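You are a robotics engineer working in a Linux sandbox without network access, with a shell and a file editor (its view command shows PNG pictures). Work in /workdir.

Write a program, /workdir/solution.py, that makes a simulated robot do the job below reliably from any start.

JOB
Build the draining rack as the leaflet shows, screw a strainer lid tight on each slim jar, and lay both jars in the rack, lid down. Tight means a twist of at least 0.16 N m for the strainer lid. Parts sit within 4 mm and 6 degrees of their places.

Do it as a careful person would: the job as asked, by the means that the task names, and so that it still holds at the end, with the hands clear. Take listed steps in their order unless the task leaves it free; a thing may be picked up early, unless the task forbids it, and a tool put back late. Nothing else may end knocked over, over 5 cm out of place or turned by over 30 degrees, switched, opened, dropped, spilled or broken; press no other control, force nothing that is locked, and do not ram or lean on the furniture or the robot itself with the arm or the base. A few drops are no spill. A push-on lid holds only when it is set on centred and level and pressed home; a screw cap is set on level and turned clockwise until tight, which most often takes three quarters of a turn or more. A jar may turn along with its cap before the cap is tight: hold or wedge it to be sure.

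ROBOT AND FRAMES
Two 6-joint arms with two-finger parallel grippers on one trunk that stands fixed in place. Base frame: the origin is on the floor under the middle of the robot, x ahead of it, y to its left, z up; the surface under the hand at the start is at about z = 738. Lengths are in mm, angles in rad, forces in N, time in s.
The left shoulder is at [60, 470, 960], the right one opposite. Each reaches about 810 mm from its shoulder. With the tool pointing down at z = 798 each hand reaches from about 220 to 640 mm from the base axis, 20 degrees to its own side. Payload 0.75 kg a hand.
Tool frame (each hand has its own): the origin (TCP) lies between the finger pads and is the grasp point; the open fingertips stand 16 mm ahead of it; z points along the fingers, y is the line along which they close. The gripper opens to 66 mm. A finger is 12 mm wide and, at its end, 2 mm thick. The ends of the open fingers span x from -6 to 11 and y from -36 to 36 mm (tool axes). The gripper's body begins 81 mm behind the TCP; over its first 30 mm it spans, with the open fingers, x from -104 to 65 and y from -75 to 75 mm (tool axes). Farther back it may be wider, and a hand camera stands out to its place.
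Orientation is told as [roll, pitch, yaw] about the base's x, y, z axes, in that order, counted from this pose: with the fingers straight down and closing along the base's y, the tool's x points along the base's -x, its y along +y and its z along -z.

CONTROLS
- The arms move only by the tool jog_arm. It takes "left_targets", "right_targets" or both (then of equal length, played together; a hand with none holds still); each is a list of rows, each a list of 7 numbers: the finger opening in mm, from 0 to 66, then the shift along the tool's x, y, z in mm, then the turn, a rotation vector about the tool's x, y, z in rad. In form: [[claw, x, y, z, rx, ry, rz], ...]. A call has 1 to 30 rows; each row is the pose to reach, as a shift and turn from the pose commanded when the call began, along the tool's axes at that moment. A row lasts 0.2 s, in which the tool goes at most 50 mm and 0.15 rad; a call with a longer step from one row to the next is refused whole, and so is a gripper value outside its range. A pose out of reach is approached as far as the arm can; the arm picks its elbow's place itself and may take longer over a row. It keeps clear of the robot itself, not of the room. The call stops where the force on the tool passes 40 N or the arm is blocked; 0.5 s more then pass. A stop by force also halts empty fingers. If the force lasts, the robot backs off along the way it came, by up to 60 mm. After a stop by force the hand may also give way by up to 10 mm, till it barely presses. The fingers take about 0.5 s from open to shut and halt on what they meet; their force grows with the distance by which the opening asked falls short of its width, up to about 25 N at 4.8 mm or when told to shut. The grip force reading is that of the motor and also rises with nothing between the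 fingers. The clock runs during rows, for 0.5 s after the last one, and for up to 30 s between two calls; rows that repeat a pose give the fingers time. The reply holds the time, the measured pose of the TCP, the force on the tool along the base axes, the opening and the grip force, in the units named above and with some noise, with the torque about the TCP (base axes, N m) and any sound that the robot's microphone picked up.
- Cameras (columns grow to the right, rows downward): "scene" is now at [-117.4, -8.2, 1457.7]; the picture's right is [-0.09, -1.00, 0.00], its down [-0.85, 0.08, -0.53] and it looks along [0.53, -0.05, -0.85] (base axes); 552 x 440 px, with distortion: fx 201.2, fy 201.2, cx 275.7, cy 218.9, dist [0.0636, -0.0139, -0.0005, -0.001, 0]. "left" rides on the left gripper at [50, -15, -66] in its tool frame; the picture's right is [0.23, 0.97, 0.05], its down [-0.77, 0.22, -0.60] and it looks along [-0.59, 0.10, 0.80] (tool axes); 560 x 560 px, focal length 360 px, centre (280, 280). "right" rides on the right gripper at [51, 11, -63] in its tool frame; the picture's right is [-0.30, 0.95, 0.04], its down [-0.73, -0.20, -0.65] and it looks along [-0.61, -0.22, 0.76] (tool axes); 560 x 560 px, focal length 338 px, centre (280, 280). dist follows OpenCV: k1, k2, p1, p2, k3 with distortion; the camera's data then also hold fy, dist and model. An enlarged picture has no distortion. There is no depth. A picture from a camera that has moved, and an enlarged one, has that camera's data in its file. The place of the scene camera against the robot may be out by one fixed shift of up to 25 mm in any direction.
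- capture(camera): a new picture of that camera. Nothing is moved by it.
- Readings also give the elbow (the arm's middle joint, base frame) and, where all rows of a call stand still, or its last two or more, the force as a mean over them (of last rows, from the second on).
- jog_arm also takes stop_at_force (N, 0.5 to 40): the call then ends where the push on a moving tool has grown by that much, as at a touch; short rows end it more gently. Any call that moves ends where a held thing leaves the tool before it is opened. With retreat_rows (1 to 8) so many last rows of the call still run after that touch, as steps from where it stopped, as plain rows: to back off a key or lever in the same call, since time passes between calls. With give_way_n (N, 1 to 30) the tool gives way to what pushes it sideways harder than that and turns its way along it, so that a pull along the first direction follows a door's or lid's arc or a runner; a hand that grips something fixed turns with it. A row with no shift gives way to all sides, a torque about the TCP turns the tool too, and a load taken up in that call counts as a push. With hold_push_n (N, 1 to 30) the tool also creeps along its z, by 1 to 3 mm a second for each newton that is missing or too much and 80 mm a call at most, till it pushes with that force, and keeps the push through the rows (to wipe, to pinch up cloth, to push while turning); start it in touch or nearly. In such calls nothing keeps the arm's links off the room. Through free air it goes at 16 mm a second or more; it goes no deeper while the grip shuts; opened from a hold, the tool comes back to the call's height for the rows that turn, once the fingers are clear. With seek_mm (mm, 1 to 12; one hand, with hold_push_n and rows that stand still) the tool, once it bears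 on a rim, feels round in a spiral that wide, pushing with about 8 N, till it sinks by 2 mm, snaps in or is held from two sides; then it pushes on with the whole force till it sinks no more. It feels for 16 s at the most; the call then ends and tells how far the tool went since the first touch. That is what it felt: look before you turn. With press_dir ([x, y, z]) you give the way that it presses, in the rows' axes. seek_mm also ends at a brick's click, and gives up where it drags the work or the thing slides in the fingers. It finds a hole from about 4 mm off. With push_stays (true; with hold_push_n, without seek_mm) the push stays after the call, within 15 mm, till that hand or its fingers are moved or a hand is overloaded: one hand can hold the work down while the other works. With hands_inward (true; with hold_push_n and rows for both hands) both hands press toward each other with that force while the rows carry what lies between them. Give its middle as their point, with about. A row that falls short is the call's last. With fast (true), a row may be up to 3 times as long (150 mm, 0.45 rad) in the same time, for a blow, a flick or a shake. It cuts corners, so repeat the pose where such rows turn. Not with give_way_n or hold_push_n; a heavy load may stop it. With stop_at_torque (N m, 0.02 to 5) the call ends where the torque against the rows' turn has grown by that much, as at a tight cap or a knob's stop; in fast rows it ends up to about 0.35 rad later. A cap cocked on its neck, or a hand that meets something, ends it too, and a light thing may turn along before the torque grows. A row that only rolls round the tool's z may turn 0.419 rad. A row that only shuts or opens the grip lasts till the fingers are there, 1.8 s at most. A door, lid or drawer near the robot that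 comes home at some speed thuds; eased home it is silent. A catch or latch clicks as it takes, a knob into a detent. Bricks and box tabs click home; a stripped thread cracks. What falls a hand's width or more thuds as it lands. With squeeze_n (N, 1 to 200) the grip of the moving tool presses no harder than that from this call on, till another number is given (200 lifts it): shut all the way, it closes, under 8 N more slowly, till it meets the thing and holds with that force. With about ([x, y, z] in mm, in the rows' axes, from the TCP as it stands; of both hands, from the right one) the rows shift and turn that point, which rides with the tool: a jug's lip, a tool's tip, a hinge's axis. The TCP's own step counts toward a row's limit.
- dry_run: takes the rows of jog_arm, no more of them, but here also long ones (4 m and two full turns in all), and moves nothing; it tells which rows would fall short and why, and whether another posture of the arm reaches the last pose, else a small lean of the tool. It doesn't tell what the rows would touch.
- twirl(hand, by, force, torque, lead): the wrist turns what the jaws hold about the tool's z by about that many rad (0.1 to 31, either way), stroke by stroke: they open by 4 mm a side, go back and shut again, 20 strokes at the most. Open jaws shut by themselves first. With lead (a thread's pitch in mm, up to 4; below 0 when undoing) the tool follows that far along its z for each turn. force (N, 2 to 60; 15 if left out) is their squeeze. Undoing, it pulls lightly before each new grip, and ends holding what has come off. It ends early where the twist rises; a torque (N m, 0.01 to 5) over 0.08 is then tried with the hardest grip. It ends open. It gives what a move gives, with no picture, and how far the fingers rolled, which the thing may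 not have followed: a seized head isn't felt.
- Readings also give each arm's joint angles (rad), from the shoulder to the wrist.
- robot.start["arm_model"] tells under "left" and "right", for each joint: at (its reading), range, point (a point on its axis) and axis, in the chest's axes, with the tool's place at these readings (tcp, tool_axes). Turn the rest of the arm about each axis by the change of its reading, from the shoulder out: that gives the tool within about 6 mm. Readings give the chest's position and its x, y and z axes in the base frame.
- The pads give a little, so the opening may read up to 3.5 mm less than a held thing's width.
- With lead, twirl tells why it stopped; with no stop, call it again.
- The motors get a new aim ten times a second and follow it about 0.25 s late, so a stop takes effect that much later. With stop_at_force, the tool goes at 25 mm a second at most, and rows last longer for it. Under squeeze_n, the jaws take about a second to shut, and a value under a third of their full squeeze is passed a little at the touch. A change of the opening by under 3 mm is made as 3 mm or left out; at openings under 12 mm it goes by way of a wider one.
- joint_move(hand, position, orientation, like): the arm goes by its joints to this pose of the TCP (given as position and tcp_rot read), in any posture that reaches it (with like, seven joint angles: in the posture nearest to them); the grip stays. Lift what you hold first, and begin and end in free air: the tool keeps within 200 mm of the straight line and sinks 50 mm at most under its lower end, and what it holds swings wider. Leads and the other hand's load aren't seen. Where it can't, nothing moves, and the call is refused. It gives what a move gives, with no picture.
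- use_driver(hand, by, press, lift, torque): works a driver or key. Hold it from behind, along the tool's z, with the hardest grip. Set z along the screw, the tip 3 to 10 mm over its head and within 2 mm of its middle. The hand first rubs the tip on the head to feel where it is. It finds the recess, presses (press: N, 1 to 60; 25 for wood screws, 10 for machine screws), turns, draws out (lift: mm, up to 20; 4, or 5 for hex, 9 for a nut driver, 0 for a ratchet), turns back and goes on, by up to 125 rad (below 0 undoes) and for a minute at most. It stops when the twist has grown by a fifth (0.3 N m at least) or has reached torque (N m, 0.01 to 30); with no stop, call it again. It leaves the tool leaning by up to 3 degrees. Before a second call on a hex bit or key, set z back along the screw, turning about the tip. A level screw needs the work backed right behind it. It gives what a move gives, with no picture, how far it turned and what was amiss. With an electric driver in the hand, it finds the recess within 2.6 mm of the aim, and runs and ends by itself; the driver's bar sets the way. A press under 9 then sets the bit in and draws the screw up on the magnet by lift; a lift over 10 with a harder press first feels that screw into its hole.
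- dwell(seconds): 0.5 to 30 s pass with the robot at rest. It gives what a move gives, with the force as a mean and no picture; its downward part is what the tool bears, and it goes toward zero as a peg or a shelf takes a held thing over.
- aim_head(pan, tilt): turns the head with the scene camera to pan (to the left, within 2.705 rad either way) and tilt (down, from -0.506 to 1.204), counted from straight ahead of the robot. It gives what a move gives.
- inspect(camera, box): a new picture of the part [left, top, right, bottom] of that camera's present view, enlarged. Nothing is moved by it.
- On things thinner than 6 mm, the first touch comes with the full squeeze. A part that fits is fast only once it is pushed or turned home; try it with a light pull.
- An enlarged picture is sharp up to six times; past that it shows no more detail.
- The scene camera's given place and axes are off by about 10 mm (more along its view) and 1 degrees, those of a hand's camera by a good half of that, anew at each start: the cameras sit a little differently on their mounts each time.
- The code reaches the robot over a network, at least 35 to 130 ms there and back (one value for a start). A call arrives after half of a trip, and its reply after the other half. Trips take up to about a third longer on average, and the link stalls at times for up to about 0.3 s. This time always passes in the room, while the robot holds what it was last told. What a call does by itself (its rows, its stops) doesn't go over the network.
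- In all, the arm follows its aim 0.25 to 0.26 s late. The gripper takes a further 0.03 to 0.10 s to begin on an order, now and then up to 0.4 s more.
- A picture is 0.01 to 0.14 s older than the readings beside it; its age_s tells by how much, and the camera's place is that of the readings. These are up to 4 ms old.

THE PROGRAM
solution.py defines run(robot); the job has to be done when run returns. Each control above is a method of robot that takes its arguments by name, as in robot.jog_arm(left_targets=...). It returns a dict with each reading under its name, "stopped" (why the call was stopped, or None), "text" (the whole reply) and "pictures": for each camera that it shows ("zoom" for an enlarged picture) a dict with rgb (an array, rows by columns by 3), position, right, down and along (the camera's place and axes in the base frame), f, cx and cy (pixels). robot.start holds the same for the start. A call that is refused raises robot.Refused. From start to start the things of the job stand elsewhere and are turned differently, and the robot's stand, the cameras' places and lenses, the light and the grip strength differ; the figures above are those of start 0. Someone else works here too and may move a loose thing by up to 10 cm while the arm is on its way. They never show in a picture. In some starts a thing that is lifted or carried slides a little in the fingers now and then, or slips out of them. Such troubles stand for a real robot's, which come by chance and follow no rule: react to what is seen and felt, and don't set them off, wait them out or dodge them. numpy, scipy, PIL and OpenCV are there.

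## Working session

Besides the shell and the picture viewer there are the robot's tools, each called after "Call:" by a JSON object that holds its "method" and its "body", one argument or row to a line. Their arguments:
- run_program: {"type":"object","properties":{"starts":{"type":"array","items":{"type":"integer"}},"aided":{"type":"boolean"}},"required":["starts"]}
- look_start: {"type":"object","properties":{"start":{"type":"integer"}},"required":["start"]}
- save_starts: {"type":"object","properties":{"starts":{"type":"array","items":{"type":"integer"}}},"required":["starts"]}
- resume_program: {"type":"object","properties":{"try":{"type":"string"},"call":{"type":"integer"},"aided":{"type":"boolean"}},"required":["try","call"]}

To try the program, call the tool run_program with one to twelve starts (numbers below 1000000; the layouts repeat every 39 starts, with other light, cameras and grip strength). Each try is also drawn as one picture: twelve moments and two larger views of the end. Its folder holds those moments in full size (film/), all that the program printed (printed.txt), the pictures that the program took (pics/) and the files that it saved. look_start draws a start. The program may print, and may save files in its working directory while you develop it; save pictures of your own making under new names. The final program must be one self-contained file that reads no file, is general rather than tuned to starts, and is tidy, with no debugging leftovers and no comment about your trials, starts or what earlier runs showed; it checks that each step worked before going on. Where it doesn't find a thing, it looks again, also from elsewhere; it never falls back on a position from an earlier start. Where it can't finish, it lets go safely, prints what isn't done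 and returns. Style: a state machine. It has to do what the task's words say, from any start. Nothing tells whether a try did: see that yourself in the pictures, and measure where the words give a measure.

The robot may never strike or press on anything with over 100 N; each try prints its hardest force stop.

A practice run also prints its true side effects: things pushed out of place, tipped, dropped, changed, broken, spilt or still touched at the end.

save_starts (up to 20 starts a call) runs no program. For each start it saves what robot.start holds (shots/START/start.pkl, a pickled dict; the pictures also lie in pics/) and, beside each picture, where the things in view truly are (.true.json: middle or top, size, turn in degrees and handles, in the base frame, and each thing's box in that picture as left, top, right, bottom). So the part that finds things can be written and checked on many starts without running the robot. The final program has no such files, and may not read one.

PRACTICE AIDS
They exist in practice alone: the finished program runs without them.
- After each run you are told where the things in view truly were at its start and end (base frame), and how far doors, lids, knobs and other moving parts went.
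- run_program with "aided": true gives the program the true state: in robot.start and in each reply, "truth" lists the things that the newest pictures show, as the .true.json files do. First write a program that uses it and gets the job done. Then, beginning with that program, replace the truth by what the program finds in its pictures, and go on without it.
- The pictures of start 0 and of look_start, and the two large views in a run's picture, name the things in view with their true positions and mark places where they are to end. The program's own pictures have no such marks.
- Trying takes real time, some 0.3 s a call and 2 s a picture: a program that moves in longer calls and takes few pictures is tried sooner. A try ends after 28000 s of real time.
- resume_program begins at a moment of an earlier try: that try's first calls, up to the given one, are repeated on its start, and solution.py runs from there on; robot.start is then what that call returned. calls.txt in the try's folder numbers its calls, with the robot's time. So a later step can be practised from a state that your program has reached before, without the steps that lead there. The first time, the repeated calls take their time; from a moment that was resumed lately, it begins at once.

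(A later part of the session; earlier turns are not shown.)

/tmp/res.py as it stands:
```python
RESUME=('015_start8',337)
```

View /tmp/m.png

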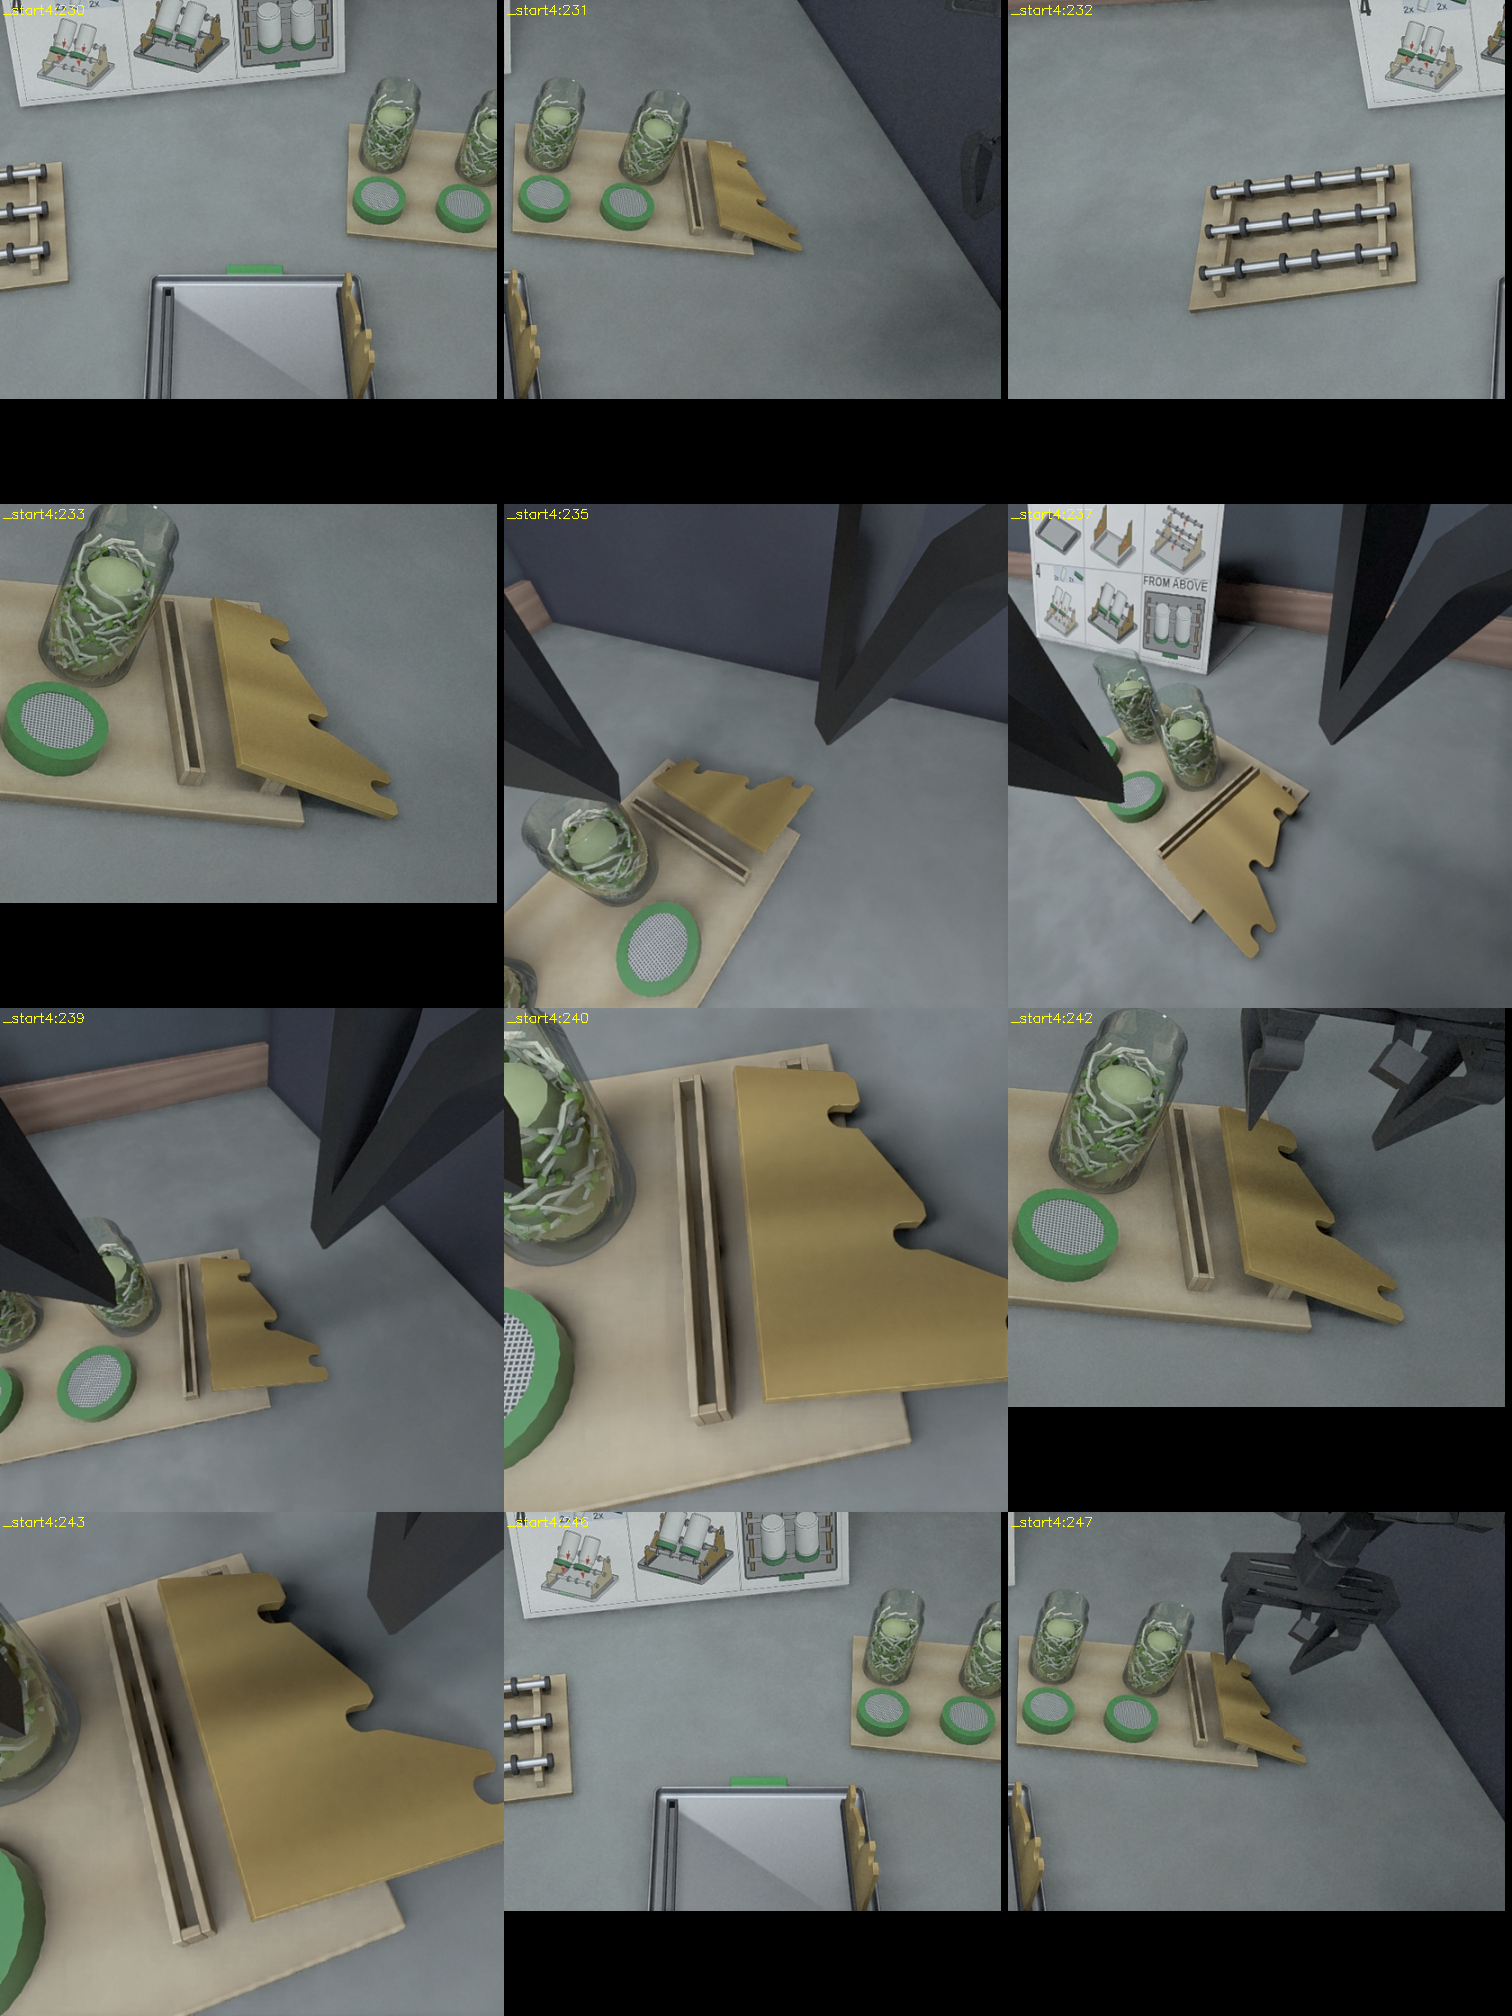

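```bash
cd /workdir && ls && wc -l src/* && cat build.sh res.sh lg.sh py && ls runs | tail -20 && df -h . | tail -1
```

```text
__pycache__
build.sh
data
dev
lg.sh
log.txt
mont.py
pics
py
res.sh
runs
shots
show.py
solution.py
src
start0
tab.py
    97 src/10_geometry.py
   146 src/20_shapes.py
   252 src/30_vision.py
   129 src/35_search.py
   238 src/40_estimate.py
   203 src/50_arm.py
   347 src/60_scene.py
   128 src/70_handling.py
   118 src/72_base.py
   115 src/74_sides.py
    83 src/76_rails.py
   245 src/78_jars.py
   147 src/90_job.py
  2248 total
#!/bin/bash
cd /workdir; cat src/*.py "$@" > solution.py; python3 -m py_compile solution.py
#!/bin/bash
# res.sh run call [extra files]
echo "RESUME=('$1',$2)" > /tmp/res.py; shift; shift; /workdir/build.sh dev/harness.py /tmp/res.py "$@"
#!/bin/bash
# lg.sh run from to [pattern]
awk -v a=$2 -v b=$3 '{n=substr($1,2)+0; if($1!~/^\[/ || (n>=a && n<=b)) print}' runs/$1/log.txt | grep -E "${4:-.}" | sed -E 's/ [0-9]+s\/[0-9]+\]/]/; s/  +/ /g; s/\.0([],])/\1/g' | cut -c1-150
#!/bin/bash
PYTHONPATH=/workdir/dev:/workdir:$PYTHONPATH exec python "$@"
019_start7
020_start0
020_start1
020_start10
020_start11
020_start2
020_start3
020_start4
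020_start5
020_start6
020_start7
020_start8
020_start9
021_start2
021_start3
021_start4
021_start5
021_start6
021_start7
021_start9
/dev/vda        252G   15G   67G  19% /
```

```bash
cd /workdir && cat src/10_geometry.py src/20_shapes.py src/30_vision.py
```

```text
from collections import Counter, namedtuple
from itertools import cycle, product, repeat

import cv2
import numpy as np
from scipy.sparse import csr_matrix
from scipy.sparse.csgraph import dijkstra
from scipy.spatial import ConvexHull
from scipy.spatial.transform import Rotation

# ---------------------------------------------------------------- geometry

EX, EY, EZ = np.eye(3)
DOWN = np.diag([-1.0, 1.0, -1.0])
DEG = np.pi / 180


def rot_x(a):
    c, s = np.cos(a), np.sin(a)
    return np.array([[1.0, 0, 0], [0, c, -s], [0, s, c]])


def rot_y(a):
    c, s = np.cos(a), np.sin(a)
    return np.array([[c, 0, s], [0, 1.0, 0], [-s, 0, c]])


def rot_z(a):
    c, s = np.cos(a), np.sin(a)
    return np.array([[c, -s, 0], [s, c, 0], [0, 0, 1.0]])


def turn(vector):
    return cv2.Rodrigues(np.array(vector, float))[0]


def turn_vector(R):
    return Rotation.from_matrix(R).as_rotvec()


def norm(v):
    return float(np.linalg.norm(v))


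def unit(v):
    return np.asarray(v, float) / max(norm(v), 1e-9)


def wrap(angle):
    return (angle + np.pi) % (2 * np.pi) - np.pi


def heading(v):
    return float(np.arctan2(v[1], v[0]))


def angle_between(a, b):
    return float(np.arccos(np.clip(unit(a) @ unit(b), -1, 1)))


def pose(R=np.eye(3), p=(0, 0, 0)):
    T = np.eye(4)
    T[:3, :3], T[:3, 3] = R, p
    return T


def shift(x=0.0, y=0.0, z=0.0):
    return pose(p=(x, y, z))


def inverse(T):
    return pose(T[:3, :3].T, -T[:3, :3].T @ T[:3, 3])


def apply(T, points):
    return np.asarray(points, float) @ T[:3, :3].T + T[:3, 3]


def from_twist(t):
    return pose(turn(t[3:]), t[:3])


def to_twist(T):
    return np.r_[T[:3, 3], turn_vector(T[:3, :3])]


def blend(A, B, share):
    return A @ from_twist(to_twist(inverse(A) @ B) * share)


def frame(origin, z, y):
    """The pose with this z axis whose y axis is nearest to the given one."""
    z = unit(z)
    y = unit(y - z * (np.asarray(y) @ z))
    return pose(np.c_[np.cross(y, z), y, z], origin)


# ---------------------------------------------------------------- shapes of the parts (mm)

COLOUR_AXES = {'green': (-0.6, 1.0, -0.4), 'mesh': (0.6, -1.0, 0.4), 'orange': (1.2, -0.4, -0.8),
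               'wood': (0.7, 0.3, -1.0), 'steel': (-0.6, 0.0, 1.1), 'glass': (-2.6, 1.2, -0.4),
               'core': (-0.5, 2.2, -1.0)}

SLOT_X, SLOT_TOP, TRAY_FLOOR, RIM_TOP = 90.0, 19.3, 6.5, 17.0
NOTCHES = ((-41.9, 40.1), (11.3, 57.5), (46.7, 92.8))
BOARD_TOP = 8.0
JAR_RADIUS, JAR_HEIGHT, BAY_X = 27.9, 107.7, 39.0
LID_RADIUS, LID_HEIGHT = 28.9, 15.9
LID_LOOSE, LID_TIGHT = 101.5, 96.1  # heights of the lid's open end over the jar's bottom
ROD_RADIUS, RING_RADIUS = 5.0, 10.9


class Solid:
    """A convex piece. `look` names the feature map that shows its outline; `tone` is what it blends with."""

    def __init__(self, corners, look=None, tone=None):
        self.corners = np.asarray(corners, float)
        self.planes = np.unique(np.round(ConvexHull(self.corners).equations, 5), axis=0)
        self.centre = (self.corners.min(axis=0) + self.corners.max(axis=0)) / 2
        self.radius = np.linalg.norm(self.corners - self.centre, axis=1).max()
        self.look, self.tone = look, tone or look

    def gaps(self, T, points):
        """About how far points lie outside the piece when it has the pose T."""
        return (apply(inverse(T), points) @ self.planes[:, :3].T + self.planes[:, 3]).max(axis=-1)


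def moved(shape, T):
    return [Solid(apply(T, solid.corners), solid.look, solid.tone) for solid in shape]


def cloud(shape, spacing):
    """Points strewn over the surface of a shape."""
    points = []
    for solid in shape:
        for a, b, c in solid.corners[ConvexHull(solid.corners).simplices]:
            n = int(max(norm(a - b), norm(b - c), norm(c - a)) / spacing) + 1
            points += [a + ((b - a) * i + (c - a) * j) / n for i in range(n + 1) for j in range(n + 1 - i)]
    points = np.vstack([solid.corners for solid in shape] + [points])
    return points[np.unique(np.round(points / spacing), axis=0, return_index=True)[1]]


def box(xs, ys, zs, look=None, tone=None):
    return Solid([(x, y, z) for x in xs for y in ys for z in zs], look, tone)


def drum(levels, look=None, tone=None, axis=2, sides=32):
    """A body of revolution through (height, radius) levels."""
    a = np.arange(sides) * 2 * np.pi / sides
    rings = np.vstack([np.c_[r * np.cos(a), r * np.sin(a), np.full(sides, z)] for z, r in levels])
    return Solid(np.roll(rings, axis - 2, axis=1), look, tone)


def base_shape():
    """Origin on the table midway between the slots, which run along y; the green tab is toward -y."""
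    shape = []
    for x in (-SLOT_X, SLOT_X):
        for s in (-1, 1):
            for xs, ys in (((x + 3 * s, x + 5.8 * s), (-67.3, 67.3)), ((x - 5.8, x + 5.8), (64.5 * s, 67.3 * s))):
                shape += [box(xs, ys, (TRAY_FLOOR, SLOT_TOP), 'dark'), box(xs, ys, (SLOT_TOP, SLOT_TOP + 0.02), 'sheen')]
    for s in (-1, 1):
        shape += [box((107 * s, 110 * s), (-85, 85), (0, RIM_TOP)), box((-110, 110), (82 * s, 85 * s), (0, RIM_TOP))]
    return shape + [box((-30, 30), (-97, -84.9), (13.2, RIM_TOP), 'green'),
                    box((-110, 110), (-85, 85), (0, TRAY_FLOOR - 2))]


def side_shape():
    """Origin in the middle of the foot edge; y runs toward the high end."""
    (y1, z1), (y2, z2), (y3, z3) = NOTCHES
    r, ear, cut = 5.6, 10.0, 2.8
    tops = [[(-64, z1 + ear - cut), (cut - 64, z1 + ear), (y1 - r - cut, z1 + ear), (y1 - r, z1 + ear - cut)],
            [(y1 + r, z1 + 7.2), (y2 - 13.2, z2 + ear), (y2 - r - cut, z2 + ear), (y2 - r, z2 + ear - cut)],
            [(y2 + r, z2 + 6.9), (y3 - 13.3, z3 + ear), (y3 - r - cut, z3 + ear), (y3 - r, z3 + ear - cut)],
            [(y3 + r, z3 + ear - cut), (y3 + r + cut, z3 + ear), (64 - cut, z3 + ear), (64, z3 + ear - cut)]]
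    for y, z in NOTCHES:
        arc = [(y - r, z - 1.5), (y - 2.4, z - 5.2), (y + 2.4, z - 5.2), (y + r, z - 1.5)]
        tops += [arc[i:i + 2] for i in range(3)]
    return [Solid([(x, y, z) for x in (-2.5, 2.5) for y, z in top + [(top[0][0], 0), (top[-1][0], 0)]], 'orange')
            for top in tops]


def rail_shape():
    """Origin in the middle; x runs along the rod."""
    rings = [(x, RING_RADIUS) for x in (-61.5, -16.5, 16.5, 61.5)] + [(-98.5, 7.9), (98.5, 7.9)]
    return [drum([(-95.5, ROD_RADIUS), (95.5, ROD_RADIUS)], 'steel', axis=0, sides=20)] + [
        drum([(x - 3, r - 0.8), (x - 2.2, r), (x + 2.2, r), (x + 3, r - 0.8)], 'dark', axis=0, sides=20) for x, r in rings]


def jar_shape():
    """Body, sprouts, neck and the top of the sprouts' core; origin in the middle of the bottom."""
    return [drum([(0, 24.3), (4, JAR_RADIUS), (86.3, JAR_RADIUS), (94, 24.4)], 'glass'), drum([(4, 22), (69.5, 22)]),
            drum([(94, 24.4), (JAR_HEIGHT, 24.4)], 'glass'), drum([(70.3, 15.9), (70.4, 15.9)], 'core')]


def lid_shape():
    """Origin in the middle of the open end."""
    return [drum([(0, 28.3), (0.6, LID_RADIUS), (LID_HEIGHT - 0.8, LID_RADIUS), (LID_HEIGHT, 28)], 'green'),
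            drum([(LID_HEIGHT - 0.4, 21.1), (LID_HEIGHT - 0.3, 21.1)], 'mesh')]


def closed_jar_shape():
    return jar_shape()[:2] + [drum([(3.8, 19), (3.9, 19)], 'core')] + moved(lid_shape(), shift(z=LID_TIGHT))


def jar_board_shape():
    holders = [box((x - 6, x + 6), (-68, 68), (BOARD_TOP, 22), tone='wood') for x in (70, 115)]
    return [box((-132.5, 132.5), (-85, 85), (0, BOARD_TOP), 'wood')] + holders


def rail_board_shape():
    bars = [box((x - 4, x + 4), (-70, 70), (BOARD_TOP, 22), tone='wood') for x in (-85, 85)]
    return [box((-117.5, 117.5), (-85, 85), (0, BOARD_TOP), 'wood')] + bars


def finger_shape(side):
    """One finger in tool axes, its tip's inner face at y = 0."""
    def wedge(levels, look):
        return Solid([(x, side * y, z) for z, xs, ys in levels for x in xs for y in ys], look, 'dark')
    return [wedge([(16, (-1.2, 8.7), (0, 1.6)), (-30, (-17.7, 17.8), (4.5, 22.2))], 'dark'),
            wedge([(-27, (-18.5, 18.5), (3, 23)), (-49, (-30, 30), (4, 29)), (-64, (-30, 30), (4, 29))], None),
            wedge([(-64, (-23, 23), (0, 29)), (-81, (-23, 23), (0, 29))], None)]


SHAPES = {'base': base_shape(), 'side': side_shape(), 'rail': rail_shape(), 'jar': jar_shape(), 'lid': lid_shape(),
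          'closed jar': closed_jar_shape(), 'jar board': jar_board_shape(), 'rail board': rail_board_shape()}
ROUND = ('jar', 'lid', 'closed jar')
WIDTHS = {'side': 5.0, 'rail': 2 * ROD_RADIUS, 'jar': 2 * JAR_RADIUS, 'lid': 2 * LID_RADIUS, 'closed jar': 2 * JAR_RADIUS}
SPINES = {'side': EY + EZ, 'rail': EX, 'jar': EZ, 'lid': EZ, 'closed jar': EZ}  # the axes that a grip centres
WEIGHTS = {'side': 0.2, 'rail': 0.2, 'jar': 0.8, 'lid': 0.1, 'closed jar': 0.9}
FINGERS = {side: finger_shape(side) for side in (-1, 1)}
HAND = [box((-30, 34), (-76, 76), (-108, -80), tone='dark'), box((35, 69), (-30, 30), (-90, -58), tone='camera'),
        box((-42, 32), (-32, 32), (-225, -108), tone='dark'), box((-114, -42), (-25, 25), (-160, -95), tone='dark')]
FOREARM = [box((-30, 30), (-35, 35), (-20, 320), tone='dark'), box((-25, 25), (-55, 55), (-20, 70), tone='dark')]
UPPER_ARM = [box((-25, 25), (-30, 30), (0, 240), tone='dark'), box((-25, 85), (-55, 55), (240, 330), tone='dark')]
PLATFORM = [box((-400, 182), (-720, 720), (772, 836), tone='dark')]
LEAFLET_ZONE = [Solid([(x, y, z) for y in (-350, 260) for x, z in ((700, 800), (810, 1020), (950, 1020), (950, 800))])]
HAZE = drum([(0, 120), (120, 120)], sides=12)  # round the last place of a thing that has gone missing
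CLOUDS = {kind: cloud(shape, 9) for kind, shape in SHAPES.items()}
HULLS = {kind: Solid(np.vstack([solid.corners for solid in shape])) for kind, shape in SHAPES.items()}
FINGER_CLOUDS = {side: cloud(shape, 7) for side, shape in FINGERS.items()}
HAND_CLOUD, FOREARM_CLOUD = cloud(HAND, 16), cloud(FOREARM, 30)


# ---------------------------------------------------------------- pictures and outlines

FULL_CONTRAST = 0.35
FEWEST_POINTS = 15
NEAREST = 35.0
INDEPENDENT_POINTS = 40
EDGE_NOISE, SHAPE_NOISE = 0.5, 0.2
CLARITY = {'glass': 0.7, 'core': 0.45, 'sheen': 0.4, 'steel': 0.25}  # these outlines are faint before some backgrounds


class View:
    """One undistorted picture with the feature maps in which outlines are sought."""

    def __init__(self, picture):
        self.rgb = picture['rgb'].astype(np.float32)
        self.f = float(picture['f'])
        self.centre = np.array([picture['cx'], picture['cy']], float) - 0.5
        self.size = np.array(self.rgb.shape[1::-1])
        u, _, vt = np.linalg.svd(np.c_[picture['right'], picture['down'], picture['along']])
        self.told = pose(u @ vt, picture['position'])
        self.maps = {}

    def pixels(self, points):
        return points[..., :2] / np.maximum(points[..., 2:], 1.0) * self.f + self.centre

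    def rays(self, pixels):
        xy = (np.asarray(pixels, float) - self.centre) / self.f
        return np.concatenate([xy, np.ones(xy.shape[:-1] + (1,))], axis=-1)

    def inside(self, pixels, margin=3):
        return ((pixels >= margin) & (pixels <= self.size - 1 - margin)).all(axis=-1)

    def feature(self, look, blur):
        """A map that is high on things of this look, whatever the light's colour and strength."""
        if (look, blur) not in self.maps:
            smooth = cv2.GaussianBlur(self.rgb, (0, 0), blur)
            if look == 'dark':
                value = -1.6 * np.log(smooth.mean(axis=2) + 45)
            elif look == 'sheen':
                value = 2.0 * np.log(smooth.mean(axis=2) + 25)
            else:
                value = np.log(smooth + 10) @ np.array(COLOUR_AXES[look], np.float32)
            self.maps[look, blur] = value.astype(np.float32)
        return self.maps[look, blur]

    def sample(self, look, blur, pixels):
        flat = pixels.reshape(-1, pixels.shape[-2], 2).astype(np.float32)
        values = cv2.remap(self.feature(look, blur), flat, None, cv2.INTER_LINEAR, borderMode=cv2.BORDER_REPLICATE)
        return values.reshape(pixels.shape[:-1])

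    def contrast(self, looks, pixels, normals, blur):
        """How much each edge stands out inward of its normal; pixels is (edges, trials, 2)."""
        result = np.zeros(pixels.shape[:2], np.float32)
        for look in set(looks):
            rows = looks == look
            step = normals[rows] * (0.6 + blur)
            result[rows] = self.sample(look, blur, pixels[rows] - step) - self.sample(look, blur, pixels[rows] + step)
        return result

    def nearest_edges(self, looks, pixels, normals, reach):
        """For each point the pixel of the best edge along its normal, and how far it can be trusted."""
        offsets = np.arange(-np.ceil(reach) - 1, np.ceil(reach) + 2)
        across, along = normals[:, None], normals[:, None, ::-1] * [1, -1]
        line = pixels[:, None] + offsets[:, None] * across
        contrast = sum(self.contrast(looks, line + k * along, across, 0.8) for k in (-1.3, 0, 1.3)) / 3
        inner = contrast[:, 1:-1]
        peaks = np.where((inner >= contrast[:, :-2]) & (inner > contrast[:, 2:]), np.maximum(inner, 0), 0)
        at = (peaks * np.exp(-0.5 * (offsets[1:-1] / reach) ** 2)).argmax(axis=1)
        rows = np.arange(len(at))
        before, top, after = contrast[rows, at], contrast[rows, at + 1], contrast[rows, at + 2]
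        fine = np.clip(0.5 * (before - after) / np.minimum(before - 2 * top + after, -1e-6), -0.5, 0.5)
        trust = np.clip((peaks[rows, at] - 0.05) / 0.12, 0, 1) * self.inside(pixels)
        return pixels + (offsets[at + 1] + fine)[:, None] * normals, trust


def first_hits(solid, T, rays):
    """Depths at which rays from the camera enter a solid that has the pose T in the camera's frame."""
    depth = np.full(len(rays), np.inf)
    centre = apply(T, solid.centre)
    near = np.flatnonzero(centre @ centre - (rays @ centre) ** 2 / (rays ** 2).sum(axis=1) < solid.radius ** 2)
    if len(near):
        normals = solid.planes[:, :3] @ T[:3, :3].T
        slope = rays[near] @ normals.T
        reach = (normals @ T[:3, 3] - solid.planes[:, 3]) / np.where(np.abs(slope) < 1e-9, 1e-9, slope)
        enter = np.where(slope <= -1e-9, reach, 0).max(axis=1)
        leave = np.where(slope > -1e-9, reach, np.inf).min(axis=1)
        depth[near] = np.where(enter < leave, enter, np.inf)
    return depth


class Outline:
    """Points on the visible silhouette of a shape that has the pose T in the camera's frame."""

    def __init__(self, view, shape, T, others=(), spacing=4.0):
        points, normals, looks = [np.zeros((0, 3))], [np.zeros((0, 2))], []
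        for solid in shape:
            seen = apply(T, solid.corners)
            if solid.look is None or seen[:, 2].min() < 5:
                continue
            flat = view.pixels(seen)
            ring = cv2.convexHull(flat.astype(np.float32), returnPoints=False).ravel()
            after = np.roll(ring, -1)
            steps = flat[after] - flat[ring]
            lengths = np.maximum(np.linalg.norm(steps, axis=1), 1e-6)
            ends = np.cumsum(lengths)
            along = np.arange(spacing / 2, ends[-1], spacing)
            edge = np.searchsorted(ends, along)
            share = 1 - (ends[edge] - along) / lengths[edge]
            z0, z1 = seen[ring[edge], 2], seen[after[edge], 2]
            share = (share * z0 / (share * z0 + (1 - share) * z1))[:, None]
            points.append(solid.corners[ring[edge]] * (1 - share) + solid.corners[after[edge]] * share)
            normals.append(steps[edge][:, ::-1] * [1, -1] / lengths[edge, None])
            looks += [solid.look] * len(edge)
        points, normals, looks = np.vstack(points), np.vstack(normals), np.array(looks, str)
        seen = apply(T, points)
        pixels = view.pixels(seen)
        keep = np.sort(np.unique(np.round(np.c_[pixels / spacing, normals, looks == 'sheen']), axis=0, return_index=True)[1])
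        keep = keep[view.inside(pixels[keep]) & (seen[keep, 2] > NEAREST)]
        points, normals, looks, seen, pixels = points[keep], normals[keep], looks[keep], seen[keep], pixels[keep]
        rays = view.rays(pixels + normals * np.maximum(1.5, 0.5 * view.f / seen[:, 2:]))
        keep, backed = np.ones(len(points), bool), looks != 'sheen'
        middle = unit(rays.sum(axis=0))
        spread = np.arccos(np.min(rays @ middle / np.linalg.norm(rays, axis=1), initial=1.0))
        for solids, place in [(shape, T), *others]:
            centres = apply(place, [solid.centre for solid in solids])
            distances = np.linalg.norm(centres, axis=1)
            aside = distances * np.sin(np.clip(np.arccos(np.clip(centres @ middle / distances, -1, 1)) - spread, 0, np.pi / 2))
            for solid in [solid for solid, gap in zip(solids, aside) if gap < solid.radius]:
                left = np.flatnonzero(keep)
                depth = first_hits(solid, place, rays[left])
                hidden = (depth < seen[left, 2] - 1.5) & (solid.tone != 'glass' or solids is not shape)
                keep[left] = ~hidden & ~(np.isfinite(depth) & (looks[left] == solid.tone))
                backed[left] |= np.isfinite(depth) & (solid.tone == 'dark')
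        keep &= backed
        self.points, self.normals, self.looks, self.pixels = points[keep], normals[keep], looks[keep], pixels[keep]

    def __len__(self):
        return len(self.points)


class Match:
    """The pose, near a guess with a known spread, in which a shape's outline lies best on a picture's edges."""

    def __init__(self, view, shape, guess, spread, others=()):
        self.view, self.guess, self.T = view, guess, guess
        self.stiffness = np.linalg.inv(spread + np.diag([1e-4] * 3 + [1e-8] * 3))
        self.quality, self.clarity, self.information, self.pull = 0.0, 1.0, np.zeros((6, 6)), np.zeros(6)
        reach = np.inf
        for last in (False, False, True):
            if reach < 6 and not last:
                continue
            self.outline = Outline(view, shape, self.T, others)
            if len(self.outline) < FEWEST_POINTS:
                self.quality = 0.0
                return
            if last:
                self.T = self.settle(self.T, (4, 3, 2.5, 2), slice(None))[1]
                return
            few = slice(None, None, max(1, len(self.outline) // 130))
            starts, reach = self.search(np.linalg.inv(self.stiffness + self.information / 150), few)
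            reaches = [r for r in (20, 14, 10, 7, 5) if r <= reach] + [4]
            _, best = max((self.settle(T, reaches + [3], few) for T in starts), key=lambda found: found[0])
            self.T = self.settle(best, [3], few)[1]

    @property
    def hidden(self):
        return len(self.outline) < 2 * FEWEST_POINTS

    @property
    def good(self):
        return self.quality >= 0.5 * self.clarity and self.surprise < 6

    @property
    def doubtful(self):
        return self.quality < 0.75 * self.clarity and not self.hidden

    @property
    def refuted(self):
        return self.quality < 0.3 and not self.hidden

    @property
    def merit(self):
        """What the picture says for the pose or, below zero, against it."""
        return min(len(self.outline) / 100, 1) * (self.quality - 0.5 * self.clarity)

    def search(self, spread, few):
        """The best few poses on a grid over the ways in which the spread moves the outline most."""
        view, outline = self.view, self.outline
        points, normals, pixels = outline.points[few], outline.normals[few], outline.pixels[few]
        values, vectors = np.linalg.eigh(spread)
        root = vectors * np.sqrt(np.maximum(values, 0))
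        slopes = np.vstack([edge_errors(view, self.T, points, np.tile(axis, (len(points), 1)), pixels)[1]
                            for axis in np.eye(2)])
        _, sizes, ways = np.linalg.svd(slopes @ root / np.sqrt(len(points)), full_matrices=False)
        if sizes[0] < 1.2:
            return [self.T], 0
        for step in (2.5, 4, 6, 9, 13, 19, 28):
            counts = np.round(3 * sizes / step - 0.2).astype(int)
            if np.prod(2.0 * counts + 1) < 16000:
                break
        grid = np.stack(np.meshgrid(*[np.arange(-n, n + 1) for n in counts]), axis=-1).reshape(-1, 6) * step
        sigmas = grid / np.maximum(sizes, 1e-6)
        near = np.linalg.norm(sigmas, axis=1) < 3.6
        grid, sigmas = grid[near], sigmas[near]
        twists = sigmas @ ways @ root.T
        turns = self.T[:3, :3] @ Rotation.from_rotvec(twists[:, 3:]).as_matrix()
        seen = (turns @ points.T).transpose(2, 0, 1) + apply(self.T, twists[:, :3])
        contrast = view.contrast(outline.looks[few], view.pixels(seen), normals[:, None], min(0.4 * step, 6))
        score = np.clip(contrast, -0.05, FULL_CONTRAST).mean(axis=0) * (1 - 0.012 * (sigmas ** 2).sum(axis=1))
        starts = [self.T]
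        while len(starts) < 8 and score.max() > 0:
            best = score.argmax()
            starts.append(self.T @ from_twist(twists[best]))
            score[np.linalg.norm(grid - grid[best], axis=1) < 1.9 * step] = 0
        return starts, 2 * step

    def settle(self, T, reaches, few):
        """Draws the outline onto the nearest edges within ever shorter reaches; gives a score and the pose."""
        view, outline = self.view, self.outline
        points, normals, looks = outline.points[few], outline.normals[few], outline.looks[few]
        noise = np.hypot(EDGE_NOISE, SHAPE_NOISE * view.f / apply(T, points)[:, 2].mean())
        worth = min(1.0, INDEPENDENT_POINTS / len(points)) / noise ** 2
        groups = looks == np.unique(looks)[:, None]  # all edges of one look may seem a little swollen or shrunk
        for reach in reaches:
            pixels = view.pixels(apply(T, points))
            targets, trust = view.nearest_edges(looks, pixels, normals, reach)
            for _ in range(2):
                errors, slopes = edge_errors(view, T, points, normals, targets)
                weights = worth * trust / (1 + (errors / (0.7 * reach)) ** 2) ** 2
                swelling = (groups * weights) @ slopes / (groups @ weights + 1 / (0.8 * noise) ** 2)[:, None]
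                weighted = (slopes - groups.T @ swelling).T * weights
                away = to_twist(inverse(self.guess) @ T)
                self.information = weighted @ slopes
                self.pull = self.information @ away - weighted @ errors
                away = np.linalg.solve(self.information + self.stiffness, self.pull)
                T = self.guess @ from_twist(away)
        self.support = trust * np.exp(-0.5 * (errors / (1.9 * noise)) ** 2)
        clarities = [CLARITY.get(look, 1.0) for look in looks]
        self.quality, self.clarity = np.average([self.support, clarities], axis=1, weights=clarities)
        self.surprise = float(np.sqrt(away @ self.stiffness @ away))
        return self.quality - 0.004 * self.surprise ** 2, T


def edge_errors(view, T, points, normals, targets):
    """Pixel distances of points from their edges, and their slopes by a twist of T in its own frame."""
    seen = apply(T, points)
    errors = ((view.pixels(seen) - targets) * normals).sum(axis=1)
    z = seen[:, 2:]
    pull = view.f / z * np.c_[normals, -(normals * seen[:, :2] / z).sum(axis=1)] @ T[:3, :3]
    return errors, np.c_[pull, np.cross(points, pull)]
```

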